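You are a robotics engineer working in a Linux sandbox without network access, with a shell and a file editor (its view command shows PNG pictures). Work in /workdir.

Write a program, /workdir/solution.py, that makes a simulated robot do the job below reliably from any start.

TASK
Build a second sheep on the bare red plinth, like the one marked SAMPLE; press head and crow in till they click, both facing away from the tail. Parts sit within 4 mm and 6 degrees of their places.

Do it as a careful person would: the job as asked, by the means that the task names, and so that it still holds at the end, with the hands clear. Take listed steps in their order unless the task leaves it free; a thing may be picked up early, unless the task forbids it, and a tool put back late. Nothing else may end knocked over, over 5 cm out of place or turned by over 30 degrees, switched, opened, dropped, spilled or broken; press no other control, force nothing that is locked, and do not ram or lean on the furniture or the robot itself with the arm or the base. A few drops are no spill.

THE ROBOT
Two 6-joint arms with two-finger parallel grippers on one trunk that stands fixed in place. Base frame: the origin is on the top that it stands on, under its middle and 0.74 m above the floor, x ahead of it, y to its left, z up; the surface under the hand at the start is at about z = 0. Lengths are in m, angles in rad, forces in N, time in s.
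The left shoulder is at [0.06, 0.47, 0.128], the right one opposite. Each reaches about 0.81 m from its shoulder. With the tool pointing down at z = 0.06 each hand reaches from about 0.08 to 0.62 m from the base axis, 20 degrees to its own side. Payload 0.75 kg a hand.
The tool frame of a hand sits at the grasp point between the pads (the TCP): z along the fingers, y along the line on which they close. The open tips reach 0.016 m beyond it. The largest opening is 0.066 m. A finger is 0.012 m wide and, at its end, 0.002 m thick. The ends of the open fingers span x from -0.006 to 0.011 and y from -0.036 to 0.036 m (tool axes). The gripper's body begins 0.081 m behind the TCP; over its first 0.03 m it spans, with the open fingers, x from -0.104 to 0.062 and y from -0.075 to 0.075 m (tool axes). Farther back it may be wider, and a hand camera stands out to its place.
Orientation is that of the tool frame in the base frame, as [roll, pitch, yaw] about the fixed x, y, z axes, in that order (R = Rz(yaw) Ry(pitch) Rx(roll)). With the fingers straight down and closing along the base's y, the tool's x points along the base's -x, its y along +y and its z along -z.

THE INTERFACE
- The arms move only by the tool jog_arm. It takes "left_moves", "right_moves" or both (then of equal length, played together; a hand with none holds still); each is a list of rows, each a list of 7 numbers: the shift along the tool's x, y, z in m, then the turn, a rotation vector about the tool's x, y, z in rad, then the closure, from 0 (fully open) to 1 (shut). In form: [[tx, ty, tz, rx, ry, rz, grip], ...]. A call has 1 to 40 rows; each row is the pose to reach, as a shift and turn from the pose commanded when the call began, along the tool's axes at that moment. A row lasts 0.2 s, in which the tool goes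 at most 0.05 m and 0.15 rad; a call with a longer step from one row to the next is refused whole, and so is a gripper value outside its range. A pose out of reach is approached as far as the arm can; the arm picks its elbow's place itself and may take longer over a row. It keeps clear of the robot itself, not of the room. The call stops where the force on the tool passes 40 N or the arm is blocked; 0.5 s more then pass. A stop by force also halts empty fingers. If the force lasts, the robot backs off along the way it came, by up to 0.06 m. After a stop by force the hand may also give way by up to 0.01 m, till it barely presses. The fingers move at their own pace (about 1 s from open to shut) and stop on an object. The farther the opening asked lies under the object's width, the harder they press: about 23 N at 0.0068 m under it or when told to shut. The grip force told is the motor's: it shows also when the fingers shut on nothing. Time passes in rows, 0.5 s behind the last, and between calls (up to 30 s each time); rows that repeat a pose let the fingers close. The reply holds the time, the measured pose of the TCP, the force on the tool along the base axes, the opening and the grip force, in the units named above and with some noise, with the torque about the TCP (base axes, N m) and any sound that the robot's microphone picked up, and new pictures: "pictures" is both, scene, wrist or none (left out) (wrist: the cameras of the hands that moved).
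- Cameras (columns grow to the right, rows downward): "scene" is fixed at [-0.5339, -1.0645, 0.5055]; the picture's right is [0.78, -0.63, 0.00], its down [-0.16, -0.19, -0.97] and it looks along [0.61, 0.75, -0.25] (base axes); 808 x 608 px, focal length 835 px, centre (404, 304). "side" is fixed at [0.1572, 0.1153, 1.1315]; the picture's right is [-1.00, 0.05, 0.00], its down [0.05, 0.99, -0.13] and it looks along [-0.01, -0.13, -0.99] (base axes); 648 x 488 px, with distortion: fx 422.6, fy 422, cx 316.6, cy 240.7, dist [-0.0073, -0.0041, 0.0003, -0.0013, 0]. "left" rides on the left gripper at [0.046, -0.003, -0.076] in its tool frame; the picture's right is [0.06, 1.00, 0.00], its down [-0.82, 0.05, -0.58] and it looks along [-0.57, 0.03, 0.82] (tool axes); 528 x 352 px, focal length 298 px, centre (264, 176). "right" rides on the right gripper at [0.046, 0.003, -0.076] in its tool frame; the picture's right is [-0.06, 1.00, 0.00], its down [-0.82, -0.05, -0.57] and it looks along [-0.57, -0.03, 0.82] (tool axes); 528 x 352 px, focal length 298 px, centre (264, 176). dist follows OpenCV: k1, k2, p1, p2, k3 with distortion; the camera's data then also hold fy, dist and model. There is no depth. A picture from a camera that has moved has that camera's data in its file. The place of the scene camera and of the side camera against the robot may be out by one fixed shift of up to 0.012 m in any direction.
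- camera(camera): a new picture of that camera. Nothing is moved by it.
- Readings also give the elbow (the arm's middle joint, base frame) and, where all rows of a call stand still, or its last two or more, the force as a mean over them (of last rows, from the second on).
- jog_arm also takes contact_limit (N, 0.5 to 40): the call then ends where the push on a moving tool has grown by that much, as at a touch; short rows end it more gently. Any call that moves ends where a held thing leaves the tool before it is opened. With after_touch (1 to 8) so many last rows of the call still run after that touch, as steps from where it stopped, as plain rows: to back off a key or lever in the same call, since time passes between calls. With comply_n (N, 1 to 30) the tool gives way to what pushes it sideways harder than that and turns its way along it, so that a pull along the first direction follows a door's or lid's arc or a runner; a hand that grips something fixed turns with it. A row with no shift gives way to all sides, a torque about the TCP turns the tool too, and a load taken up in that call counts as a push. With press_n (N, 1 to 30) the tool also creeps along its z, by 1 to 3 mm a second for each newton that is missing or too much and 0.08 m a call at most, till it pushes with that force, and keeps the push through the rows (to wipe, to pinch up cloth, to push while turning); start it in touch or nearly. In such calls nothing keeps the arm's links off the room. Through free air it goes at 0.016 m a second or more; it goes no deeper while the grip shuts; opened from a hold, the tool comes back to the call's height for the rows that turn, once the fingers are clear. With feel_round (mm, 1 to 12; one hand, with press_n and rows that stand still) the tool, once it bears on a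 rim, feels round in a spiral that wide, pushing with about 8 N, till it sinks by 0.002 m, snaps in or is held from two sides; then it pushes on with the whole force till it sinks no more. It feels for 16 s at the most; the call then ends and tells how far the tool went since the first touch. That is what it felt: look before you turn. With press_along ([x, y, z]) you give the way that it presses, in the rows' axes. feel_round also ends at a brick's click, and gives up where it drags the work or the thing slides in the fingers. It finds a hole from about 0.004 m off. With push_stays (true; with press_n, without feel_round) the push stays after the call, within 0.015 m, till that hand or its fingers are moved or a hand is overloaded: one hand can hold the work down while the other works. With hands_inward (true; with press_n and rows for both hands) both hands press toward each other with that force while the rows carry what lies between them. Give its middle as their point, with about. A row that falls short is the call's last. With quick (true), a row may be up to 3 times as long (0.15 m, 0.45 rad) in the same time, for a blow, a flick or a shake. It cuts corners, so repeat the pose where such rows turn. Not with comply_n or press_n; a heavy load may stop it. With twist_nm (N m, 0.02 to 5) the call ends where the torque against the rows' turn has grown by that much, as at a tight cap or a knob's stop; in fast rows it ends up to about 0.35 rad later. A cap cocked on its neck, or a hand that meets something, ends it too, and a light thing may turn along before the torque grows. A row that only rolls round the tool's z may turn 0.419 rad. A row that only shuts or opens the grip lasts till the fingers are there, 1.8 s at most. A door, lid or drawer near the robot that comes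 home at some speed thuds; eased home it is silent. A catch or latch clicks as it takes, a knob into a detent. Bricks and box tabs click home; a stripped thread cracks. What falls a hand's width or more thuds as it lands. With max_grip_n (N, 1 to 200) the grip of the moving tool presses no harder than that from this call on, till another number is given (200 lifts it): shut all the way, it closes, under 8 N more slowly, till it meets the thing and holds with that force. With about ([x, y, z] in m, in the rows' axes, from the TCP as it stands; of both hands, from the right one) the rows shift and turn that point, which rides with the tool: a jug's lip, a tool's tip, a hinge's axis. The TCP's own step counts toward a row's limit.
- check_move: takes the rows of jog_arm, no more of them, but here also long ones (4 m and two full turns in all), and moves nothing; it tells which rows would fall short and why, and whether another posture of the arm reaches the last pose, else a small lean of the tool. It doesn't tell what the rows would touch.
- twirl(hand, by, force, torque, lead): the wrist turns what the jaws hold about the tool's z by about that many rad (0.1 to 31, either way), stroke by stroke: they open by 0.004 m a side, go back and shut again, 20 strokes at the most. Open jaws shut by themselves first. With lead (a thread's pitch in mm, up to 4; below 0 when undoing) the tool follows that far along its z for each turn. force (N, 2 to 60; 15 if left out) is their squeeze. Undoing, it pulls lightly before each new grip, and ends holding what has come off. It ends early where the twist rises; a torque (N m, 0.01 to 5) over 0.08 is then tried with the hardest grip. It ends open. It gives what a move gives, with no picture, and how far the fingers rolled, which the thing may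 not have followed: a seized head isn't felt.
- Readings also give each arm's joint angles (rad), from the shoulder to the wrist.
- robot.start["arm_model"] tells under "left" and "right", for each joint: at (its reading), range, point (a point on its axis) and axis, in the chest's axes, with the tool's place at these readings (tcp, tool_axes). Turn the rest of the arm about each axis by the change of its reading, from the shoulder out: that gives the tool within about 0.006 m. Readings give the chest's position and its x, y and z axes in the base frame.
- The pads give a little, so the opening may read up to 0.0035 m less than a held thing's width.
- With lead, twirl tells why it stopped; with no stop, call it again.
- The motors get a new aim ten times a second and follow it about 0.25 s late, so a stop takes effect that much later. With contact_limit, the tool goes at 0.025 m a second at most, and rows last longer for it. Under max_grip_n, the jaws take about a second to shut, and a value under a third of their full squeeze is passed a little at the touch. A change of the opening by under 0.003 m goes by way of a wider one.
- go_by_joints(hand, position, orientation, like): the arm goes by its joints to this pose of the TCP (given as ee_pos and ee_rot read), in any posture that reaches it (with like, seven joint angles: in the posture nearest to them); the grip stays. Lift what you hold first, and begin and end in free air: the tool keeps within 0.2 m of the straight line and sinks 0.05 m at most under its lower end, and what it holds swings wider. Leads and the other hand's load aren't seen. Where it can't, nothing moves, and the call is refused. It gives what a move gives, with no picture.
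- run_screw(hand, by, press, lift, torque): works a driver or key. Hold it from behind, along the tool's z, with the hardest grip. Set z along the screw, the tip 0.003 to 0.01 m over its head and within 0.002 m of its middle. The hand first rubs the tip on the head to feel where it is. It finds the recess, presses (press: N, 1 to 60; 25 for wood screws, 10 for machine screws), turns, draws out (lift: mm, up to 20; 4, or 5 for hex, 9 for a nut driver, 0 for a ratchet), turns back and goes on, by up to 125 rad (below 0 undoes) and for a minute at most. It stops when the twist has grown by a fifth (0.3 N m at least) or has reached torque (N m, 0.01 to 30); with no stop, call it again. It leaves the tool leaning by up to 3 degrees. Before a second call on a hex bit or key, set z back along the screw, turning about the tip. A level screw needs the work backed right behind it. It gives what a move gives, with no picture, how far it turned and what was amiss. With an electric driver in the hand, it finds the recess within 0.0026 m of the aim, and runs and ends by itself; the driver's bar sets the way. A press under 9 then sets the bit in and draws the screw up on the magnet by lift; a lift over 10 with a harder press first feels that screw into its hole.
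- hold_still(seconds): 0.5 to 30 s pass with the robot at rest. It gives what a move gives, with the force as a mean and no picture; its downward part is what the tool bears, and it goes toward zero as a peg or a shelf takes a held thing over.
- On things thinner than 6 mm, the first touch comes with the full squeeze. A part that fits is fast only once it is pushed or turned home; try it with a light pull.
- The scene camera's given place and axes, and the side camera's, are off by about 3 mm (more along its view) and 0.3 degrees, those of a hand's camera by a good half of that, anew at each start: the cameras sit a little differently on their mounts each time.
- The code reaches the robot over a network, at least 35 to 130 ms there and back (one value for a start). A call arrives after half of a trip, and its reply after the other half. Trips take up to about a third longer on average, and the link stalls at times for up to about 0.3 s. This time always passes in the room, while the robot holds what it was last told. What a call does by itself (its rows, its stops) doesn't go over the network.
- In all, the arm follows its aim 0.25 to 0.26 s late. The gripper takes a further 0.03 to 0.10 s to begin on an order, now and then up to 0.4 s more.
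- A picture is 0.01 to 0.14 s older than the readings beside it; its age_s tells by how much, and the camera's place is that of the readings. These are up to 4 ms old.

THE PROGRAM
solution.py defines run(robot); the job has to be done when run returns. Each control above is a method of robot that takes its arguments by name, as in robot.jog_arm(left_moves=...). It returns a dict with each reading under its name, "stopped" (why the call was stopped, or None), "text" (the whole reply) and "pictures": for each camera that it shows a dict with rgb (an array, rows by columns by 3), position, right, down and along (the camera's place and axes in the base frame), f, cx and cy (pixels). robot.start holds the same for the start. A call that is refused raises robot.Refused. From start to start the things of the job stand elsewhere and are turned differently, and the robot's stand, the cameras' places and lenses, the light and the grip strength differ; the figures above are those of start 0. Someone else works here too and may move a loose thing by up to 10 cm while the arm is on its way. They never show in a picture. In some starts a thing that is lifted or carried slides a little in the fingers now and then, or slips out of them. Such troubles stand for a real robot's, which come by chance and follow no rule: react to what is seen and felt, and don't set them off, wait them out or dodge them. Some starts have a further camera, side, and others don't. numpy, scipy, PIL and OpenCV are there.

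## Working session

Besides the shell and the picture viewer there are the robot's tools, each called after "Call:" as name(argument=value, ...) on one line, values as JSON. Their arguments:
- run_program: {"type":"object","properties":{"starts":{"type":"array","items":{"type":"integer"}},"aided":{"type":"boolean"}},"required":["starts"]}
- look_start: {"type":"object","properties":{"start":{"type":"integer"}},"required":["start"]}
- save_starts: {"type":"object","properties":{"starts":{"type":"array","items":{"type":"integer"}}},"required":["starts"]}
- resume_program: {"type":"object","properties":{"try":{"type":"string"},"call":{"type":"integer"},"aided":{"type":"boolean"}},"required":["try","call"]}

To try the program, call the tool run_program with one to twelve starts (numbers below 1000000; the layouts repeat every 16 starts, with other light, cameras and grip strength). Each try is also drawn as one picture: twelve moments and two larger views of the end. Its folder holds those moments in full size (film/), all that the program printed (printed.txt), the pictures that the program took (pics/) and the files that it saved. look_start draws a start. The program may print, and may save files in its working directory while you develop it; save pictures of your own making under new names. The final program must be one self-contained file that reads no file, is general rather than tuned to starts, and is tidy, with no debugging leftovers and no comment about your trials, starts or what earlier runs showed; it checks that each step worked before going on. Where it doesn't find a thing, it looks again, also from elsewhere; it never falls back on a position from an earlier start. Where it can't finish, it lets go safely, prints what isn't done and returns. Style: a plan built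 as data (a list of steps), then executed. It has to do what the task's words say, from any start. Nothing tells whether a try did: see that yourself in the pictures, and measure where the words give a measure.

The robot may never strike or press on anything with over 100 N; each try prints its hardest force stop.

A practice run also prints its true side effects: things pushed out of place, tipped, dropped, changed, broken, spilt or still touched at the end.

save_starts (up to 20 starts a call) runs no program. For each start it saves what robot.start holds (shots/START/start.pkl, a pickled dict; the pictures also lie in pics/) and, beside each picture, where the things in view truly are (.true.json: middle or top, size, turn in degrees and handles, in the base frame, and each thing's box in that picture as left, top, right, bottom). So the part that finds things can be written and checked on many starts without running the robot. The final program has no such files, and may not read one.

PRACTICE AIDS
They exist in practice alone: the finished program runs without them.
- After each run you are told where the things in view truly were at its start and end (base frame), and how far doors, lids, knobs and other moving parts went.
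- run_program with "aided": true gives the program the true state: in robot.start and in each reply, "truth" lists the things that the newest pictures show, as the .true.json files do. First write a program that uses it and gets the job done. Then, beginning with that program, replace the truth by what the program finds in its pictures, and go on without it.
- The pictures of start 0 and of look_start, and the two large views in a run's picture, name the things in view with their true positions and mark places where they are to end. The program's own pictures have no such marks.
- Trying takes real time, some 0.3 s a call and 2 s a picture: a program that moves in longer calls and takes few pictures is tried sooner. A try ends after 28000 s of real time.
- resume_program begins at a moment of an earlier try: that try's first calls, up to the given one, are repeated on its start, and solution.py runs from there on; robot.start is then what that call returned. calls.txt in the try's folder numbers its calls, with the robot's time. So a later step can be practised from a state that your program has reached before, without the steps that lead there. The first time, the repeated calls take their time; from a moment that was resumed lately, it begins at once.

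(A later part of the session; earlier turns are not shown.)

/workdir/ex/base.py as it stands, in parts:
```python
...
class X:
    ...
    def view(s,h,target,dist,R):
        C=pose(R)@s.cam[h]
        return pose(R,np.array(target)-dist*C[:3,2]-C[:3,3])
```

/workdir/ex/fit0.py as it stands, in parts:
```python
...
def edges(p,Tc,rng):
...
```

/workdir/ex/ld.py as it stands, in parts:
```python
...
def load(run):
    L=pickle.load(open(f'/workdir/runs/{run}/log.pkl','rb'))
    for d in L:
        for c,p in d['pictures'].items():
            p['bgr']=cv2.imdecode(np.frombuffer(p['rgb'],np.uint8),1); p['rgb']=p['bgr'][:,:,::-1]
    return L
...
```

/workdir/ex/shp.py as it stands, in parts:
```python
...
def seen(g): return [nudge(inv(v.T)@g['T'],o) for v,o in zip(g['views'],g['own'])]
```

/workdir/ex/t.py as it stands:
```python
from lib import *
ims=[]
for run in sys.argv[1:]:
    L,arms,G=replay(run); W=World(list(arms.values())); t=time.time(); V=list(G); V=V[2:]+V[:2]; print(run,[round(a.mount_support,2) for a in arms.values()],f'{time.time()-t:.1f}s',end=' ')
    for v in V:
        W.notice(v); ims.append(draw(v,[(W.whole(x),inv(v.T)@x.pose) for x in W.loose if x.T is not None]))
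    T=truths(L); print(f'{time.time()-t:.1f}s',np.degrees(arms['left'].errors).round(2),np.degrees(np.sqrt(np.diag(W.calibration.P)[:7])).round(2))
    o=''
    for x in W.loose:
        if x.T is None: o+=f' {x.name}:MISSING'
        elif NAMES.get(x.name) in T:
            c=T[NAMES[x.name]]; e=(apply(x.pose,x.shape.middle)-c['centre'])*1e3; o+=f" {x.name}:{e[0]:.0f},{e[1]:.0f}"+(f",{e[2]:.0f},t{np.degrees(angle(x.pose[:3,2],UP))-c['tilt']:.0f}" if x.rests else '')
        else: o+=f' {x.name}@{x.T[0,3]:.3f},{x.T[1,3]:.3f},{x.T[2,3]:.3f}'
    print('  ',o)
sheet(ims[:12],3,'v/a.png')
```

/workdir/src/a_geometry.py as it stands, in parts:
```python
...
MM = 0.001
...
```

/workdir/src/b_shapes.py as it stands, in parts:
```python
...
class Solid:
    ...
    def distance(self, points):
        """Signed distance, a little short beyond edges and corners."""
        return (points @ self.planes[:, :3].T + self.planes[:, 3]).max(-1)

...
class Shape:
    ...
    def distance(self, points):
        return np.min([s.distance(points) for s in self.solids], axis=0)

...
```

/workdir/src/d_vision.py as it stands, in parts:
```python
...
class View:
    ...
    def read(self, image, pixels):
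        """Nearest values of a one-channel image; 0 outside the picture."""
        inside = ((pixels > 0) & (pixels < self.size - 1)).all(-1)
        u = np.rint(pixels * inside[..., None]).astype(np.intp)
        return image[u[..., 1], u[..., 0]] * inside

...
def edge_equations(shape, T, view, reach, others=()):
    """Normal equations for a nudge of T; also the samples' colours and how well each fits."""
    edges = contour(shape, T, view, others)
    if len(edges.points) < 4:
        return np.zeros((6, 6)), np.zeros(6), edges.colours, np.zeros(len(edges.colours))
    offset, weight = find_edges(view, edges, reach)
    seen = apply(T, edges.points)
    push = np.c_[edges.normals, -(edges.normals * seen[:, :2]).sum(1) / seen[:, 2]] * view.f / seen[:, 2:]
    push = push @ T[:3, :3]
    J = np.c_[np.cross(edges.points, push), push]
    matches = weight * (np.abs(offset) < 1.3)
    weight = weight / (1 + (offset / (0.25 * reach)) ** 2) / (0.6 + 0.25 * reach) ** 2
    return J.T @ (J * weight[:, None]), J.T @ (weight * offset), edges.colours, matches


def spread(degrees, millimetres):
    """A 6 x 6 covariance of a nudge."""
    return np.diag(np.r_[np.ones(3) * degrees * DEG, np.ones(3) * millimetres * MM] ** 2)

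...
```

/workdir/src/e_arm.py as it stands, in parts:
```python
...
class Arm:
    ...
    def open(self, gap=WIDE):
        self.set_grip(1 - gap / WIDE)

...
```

View /workdir/v/a.png

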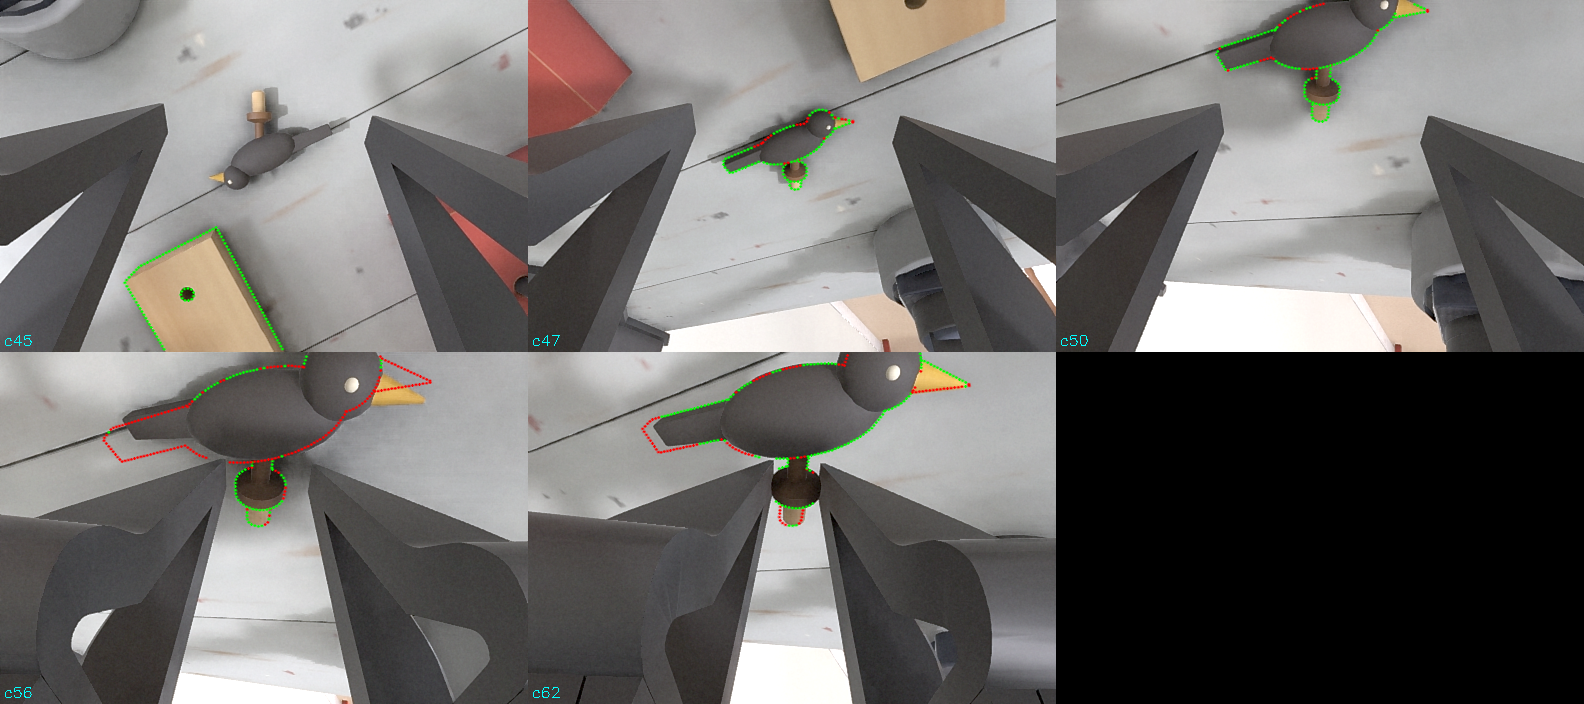

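```bash
cd /workdir; cp -r src src_v1; python - <<'E'
import re
p='src/d_vision.py'; s=open(p).read()
s=s.replace('''    weight = weight / (1 + (offset / (0.25 * reach)) ** 2) / (0.6 + 0.25 * reach) ** 2
    return J.T @ (J * weight[:, None]), J.T @ (weight * offset), edges.colours, matches
''','''    weight = weight / (1 + (offset / (0.25 * reach)) ** 2) / (0.6 + 0.25 * reach) ** 2
    # The whole outline may look a little fat or thin, which says nothing of its distance.
    swelling = 0.2 + 0.25 * MM * view.f / seen[:, 2].mean()
    common = J.T @ weight / (weight.sum() + swelling ** -2)
    H = J.T @ (J * weight[:, None]) - np.outer(common, J.T @ weight)
    return H, J.T @ (weight * offset) - common * (weight @ offset), edges.colours, matches
''')
open(p,'w').write(s)
E
export OMP_NUM_THREADS=1; (python ex/t.py 007_start0 007_start4 007_start13 008_start1 008_start2 008_start5 > /tmp/a.txt &  python ex/t.py 008_start6 008_start7 008_start8 008_start9 008_start10 > /tmp/b.txt; wait); cat /tmp/a.txt /tmp/b.txt; ls shots | head -30; cat shots/1/*side.true.json | head -c 1500
```

```text
007_start0 [np.float64(0.95), np.float64(0.81)] 0.5s 8.6s [-0.    0.12 -0.12  1.88  0.08  5.   -0.02] [0.37 0.26 0.36 0.11 0.19 0.18 0.04]
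    rack@0.225,0.343,-0.001 sample:2,3 plinth:1,2 block@0.256,-0.019,0.000 body:1,3 lantern:3,-2 head:6,9,11,t3 crow:10,7,29,t33
007_start4 [np.float64(0.86), np.float64(0.91)] 0.4s 10.9s [ 0.03  0.05  0.13  1.96  0.37  6.32 -0.01] [0.21 0.26 0.38 0.13 0.23 0.2  0.04]
    rack@0.274,0.244,-0.001 sample:1,3 plinth:-2,3 block@0.303,-0.118,-0.001 body:-2,2 lantern:MISSING head:-2,3,3,t-0 crow:MISSING
007_start13 [np.float64(0.82), np.float64(0.93)] 0.4s 12.0s [-0.06  0.46 -0.51  5.01 -0.51 -4.45 -0.02] [0.19 0.27 0.4  0.11 0.23 0.19 0.04]
    rack@0.278,0.243,-0.000 sample:4,4 plinth:2,3 block@0.306,-0.115,-0.000 body:1,3 lantern:1,-0 head:-1,5,-5,t3 crow:2,17,21,t-70
008_start1 [np.float64(0.74), np.float64(0.74)] 0.3s 8.2s [ 0.   -0.11 -0.11 -1.63 -2.08 -0.92 -0.01] [0.19 0.31 0.45 0.16 0.25 0.24 0.04]
    rack@0.232,0.239,0.000 sample:8,1 plinth:7,-1 block@0.262,-0.121,0.000 body:7,-0 lantern:8,-6 head:8,-0,3,t-2 crow:6,18,19,t-19
008_start2 [np.float64(0.77), np.float64(0.94)] 0.3s 7.1s [ 0.02 -0.03  0.13  4.23  0.26  2.08 -0.01] [0.2  0.27 0.4  0.12 0.23 0.21 0.04]
    rack@0.273,0.245,-0.000 sample:-2,4 plinth:-2,5 block@0.301,-0.116,-0.000 body:-3,3 lantern:-2,-1 head:14,17,12,t35 crow:-16,14,21,t-31
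008_start5 [np.float64(0.84), np.float64(0.97)] 0.3s 7.2s [ 0.01 -0.53  0.4  -0.23 -0.47 -0.44 -0.03] [0.17 0.25 0.37 0.12 0.21 0.2  0.04]
    rack@0.275,0.241,0.000 sample:0,1 plinth:-0,1 block@0.305,-0.120,-0.000 body:3,-0 lantern:1,-2 head:1,0,-0,t1 crow:-1,0,-1,t3
008_start6 [np.float64(0.77), np.float64(0.89)] 0.7s 12.5s [-0.03  0.11 -0.27  1.5   0.9  -1.28 -0.02] [0.19 0.27 0.41 0.12 0.24 0.21 0.04]
    rack@0.273,0.242,0.000 sample:1,6 plinth:-2,3 block@0.304,-0.118,0.000 body:-3,1 lantern:1,-2 head:-1,3,-4,t-0 crow:-3,2,2,t1
008_start7 [np.float64(0.74), np.float64(0.88)] 0.3s 11.3s [-0.01 -0.3   0.13 -2.89 -0.76 -0.06 -0.01] [0.3  0.3  0.45 0.13 0.24 0.19 0.04]
    rack@0.276,0.288,0.000 sample:2,-1 plinth:1,-3 block@0.304,-0.073,0.000 body:1,-3 lantern:1,-6 head:-0,-3,2,t-1 crow:3,-1,-5,t-1
008_start8 [np.float64(0.95), np.float64(0.77)] 0.3s 9.3s [-0.01  0.03 -0.11  1.6  -0.72  1.99  0.01] [0.5  0.28 0.39 0.12 0.2  0.21 0.04]
    rack@0.229,0.343,0.001 sample:-19,0 plinth:4,2 block@0.262,-0.020,-0.000 body:4,5 lantern:10,-2 head:12,6,18,t-2 crow:1,-18,14,t29
008_start9 [np.float64(0.96), np.float64(0.75)] 0.7s 7.5s [ 0.01  0.12 -0.43 -0.51  1.33  1.58 -0.  ] [0.23 0.28 0.41 0.13 0.22 0.19 0.04]
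    rack@0.272,0.290,0.000 sample:2,6 plinth:-2,-1 block@0.303,-0.071,0.000 body:-2,-1 lantern:0,-4 head:-2,-0,1,t-1 crow:-1,0,3,t12
008_start10 [np.float64(0.87), np.float64(0.95)] 0.3s 8.0s [-0.01 -0.4   0.27 -1.5  -0.07  0.08 -0.02] [0.25 0.32 0.45 0.18 0.25 0.25 0.04]
    rack@0.273,0.287,-0.000 sample:-1,-1 plinth:-3,-4 block@0.303,-0.073,0.000 body:-3,-1 lantern:-1,-6 head:-3,-2,2,t0 crow:-1,1,4,t17
0
1
10
1000
1001
11
12
13
14
15
16
18
19
2
20
21
22
23
24
25
26
27
28
29
3
30
31
4
5
50002cat: 'shots/1/*side.true.json': No such file or directory
```

```bash
cd /workdir; export OMP_NUM_THREADS=1; python ex/t.py 007_start4 008_start8 >/dev/null; python - <<'E'
import cv2
a=cv2.imread('/workdir/v/a.png'); print(a.shape)
E
ls shots/4 shots/4/pics; python - <<'E'
import json,glob
for s in range(16):
    T={}
    for f in glob.glob(f'/workdir/shots/{s}/pics/*.true.json')+glob.glob(f'/workdir/shots/{s+16}/pics/*.true.json'):
        d=json.load(open(f))
        for t in (d if isinstance(d,list) else d.get('things',[])): T[t['name']]=t
    o=f'{s}:'
    for k,n in (('pl','red drilled plinth'),('bd','woolly sheep body'),('hd','black sheep head'),('cr','wooden crow'),('sm','finished sample sheep'),('ln','black candle lantern')):
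        t=T.get(n)
        o+=f" {k} "+('-' if t is None else f"{t['centre'][0]:.2f},{t['centre'][1]:.2f}/{t.get('yaw',t.get('turn',0)):.0f}"+(f"t{t['tilt']:.0f}" if t.get('tilt',0)>3 else ''))
    print(o)
E
```

```text
(1408, 1584, 3)
shots/4:
pics
start.pkl

shots/4/pics:
000_left.json
000_left.png
000_left.true.json
000_right.json
000_right.png
000_right.true.json
000_scene.json
000_scene.png
000_scene.true.json
000_side.json
000_side.png
000_side.true.json
0: pl 0.32,0.17/179 bd 0.40,0.37/-97 hd 0.10,-0.10/-7t67 cr 0.15,0.07/65t88 sm - ln 0.26,-0.25/-90
1: pl 0.18,0.05/76 bd 0.26,0.40/32 hd 0.24,-0.07/135t132 cr 0.31,-0.19/-57t87 sm - ln 0.26,-0.35/-90
2: pl 0.37,0.08/-177 bd 0.50,0.23/-42 hd 0.21,0.06/-26t67 cr 0.45,-0.06/-97t88 sm 0.54,0.00/-91 ln 0.30,-0.35/-90
3: pl 0.40,0.06/-44 bd 0.40,0.27/107 hd 0.21,0.10/33t67 cr 0.41,-0.20/135t88 sm - ln 0.30,-0.35/-90
4: pl 0.28,0.07/-79 bd 0.42,0.22/-105 hd 0.38,0.03/-115t67 cr 0.38,-0.26/38t88 sm 0.58,0.09/-116 ln 0.30,-0.35/-90
5: pl 0.28,0.09/-3 bd 0.49,0.30/-79 hd 0.17,-0.16/1t67 cr 0.16,0.02/-14t88 sm 0.53,0.03/-73 ln 0.30,-0.35/-90
6: pl 0.40,0.05/53 bd 0.31,0.33/-163 hd 0.17,-0.04/-3t67 cr 0.42,-0.15/-3t88 sm 0.58,0.08/-92 ln 0.30,-0.35/-90
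7: pl 0.39,0.06/101 bd 0.23,0.14/90 hd 0.20,-0.07/120t67 cr 0.47,-0.07/167t88 sm 0.55,0.10/-87 ln 0.30,-0.30/-90
8: pl 0.27,0.19/97 bd 0.37,0.41/75 hd 0.10,0.05/-46t67 cr 0.28,-0.08/108t79 sm - ln 0.26,-0.25/-90
9: pl 0.23,0.07/176 bd 0.43,0.20/-60 hd 0.20,0.25/144t67 cr 0.21,-0.08/63t87 sm - ln 0.30,-0.30/-90
10: pl 0.15,0.08/0 bd 0.44,0.11/-87 hd 0.43,-0.09/96t115 cr 0.29,0.07/85t88 sm - ln 0.30,-0.30/-90
11: pl 0.19,0.09/90 bd 0.46,0.24/-169 hd 0.30,0.01/165t67 cr 0.39,0.13/33t87 sm 0.59,0.06/-79 ln 0.30,-0.35/-90
12: pl 0.41,0.29/180 bd 0.34,0.02/-71 hd 0.31,-0.14/-108 cr 0.17,0.13/94t87 sm - ln 0.30,-0.35/-90
13: pl 0.36,0.11/-172 bd 0.55,0.19/148 hd 0.19,-0.21/-64t67 cr 0.40,-0.14/0t88 sm 0.56,0.01/-92 ln 0.30,-0.35/-90
14: pl 0.13,0.26/82 bd 0.42,0.21/54 hd 0.19,0.04/45t67 cr 0.30,-0.11/-18t88 sm - ln 0.30,-0.25/-90
15: pl 0.38,0.10/25 bd 0.47,0.28/-173 hd 0.15,0.19/-167t67 cr 0.19,-0.17/70t88 sm - ln 0.30,-0.35/-90
```

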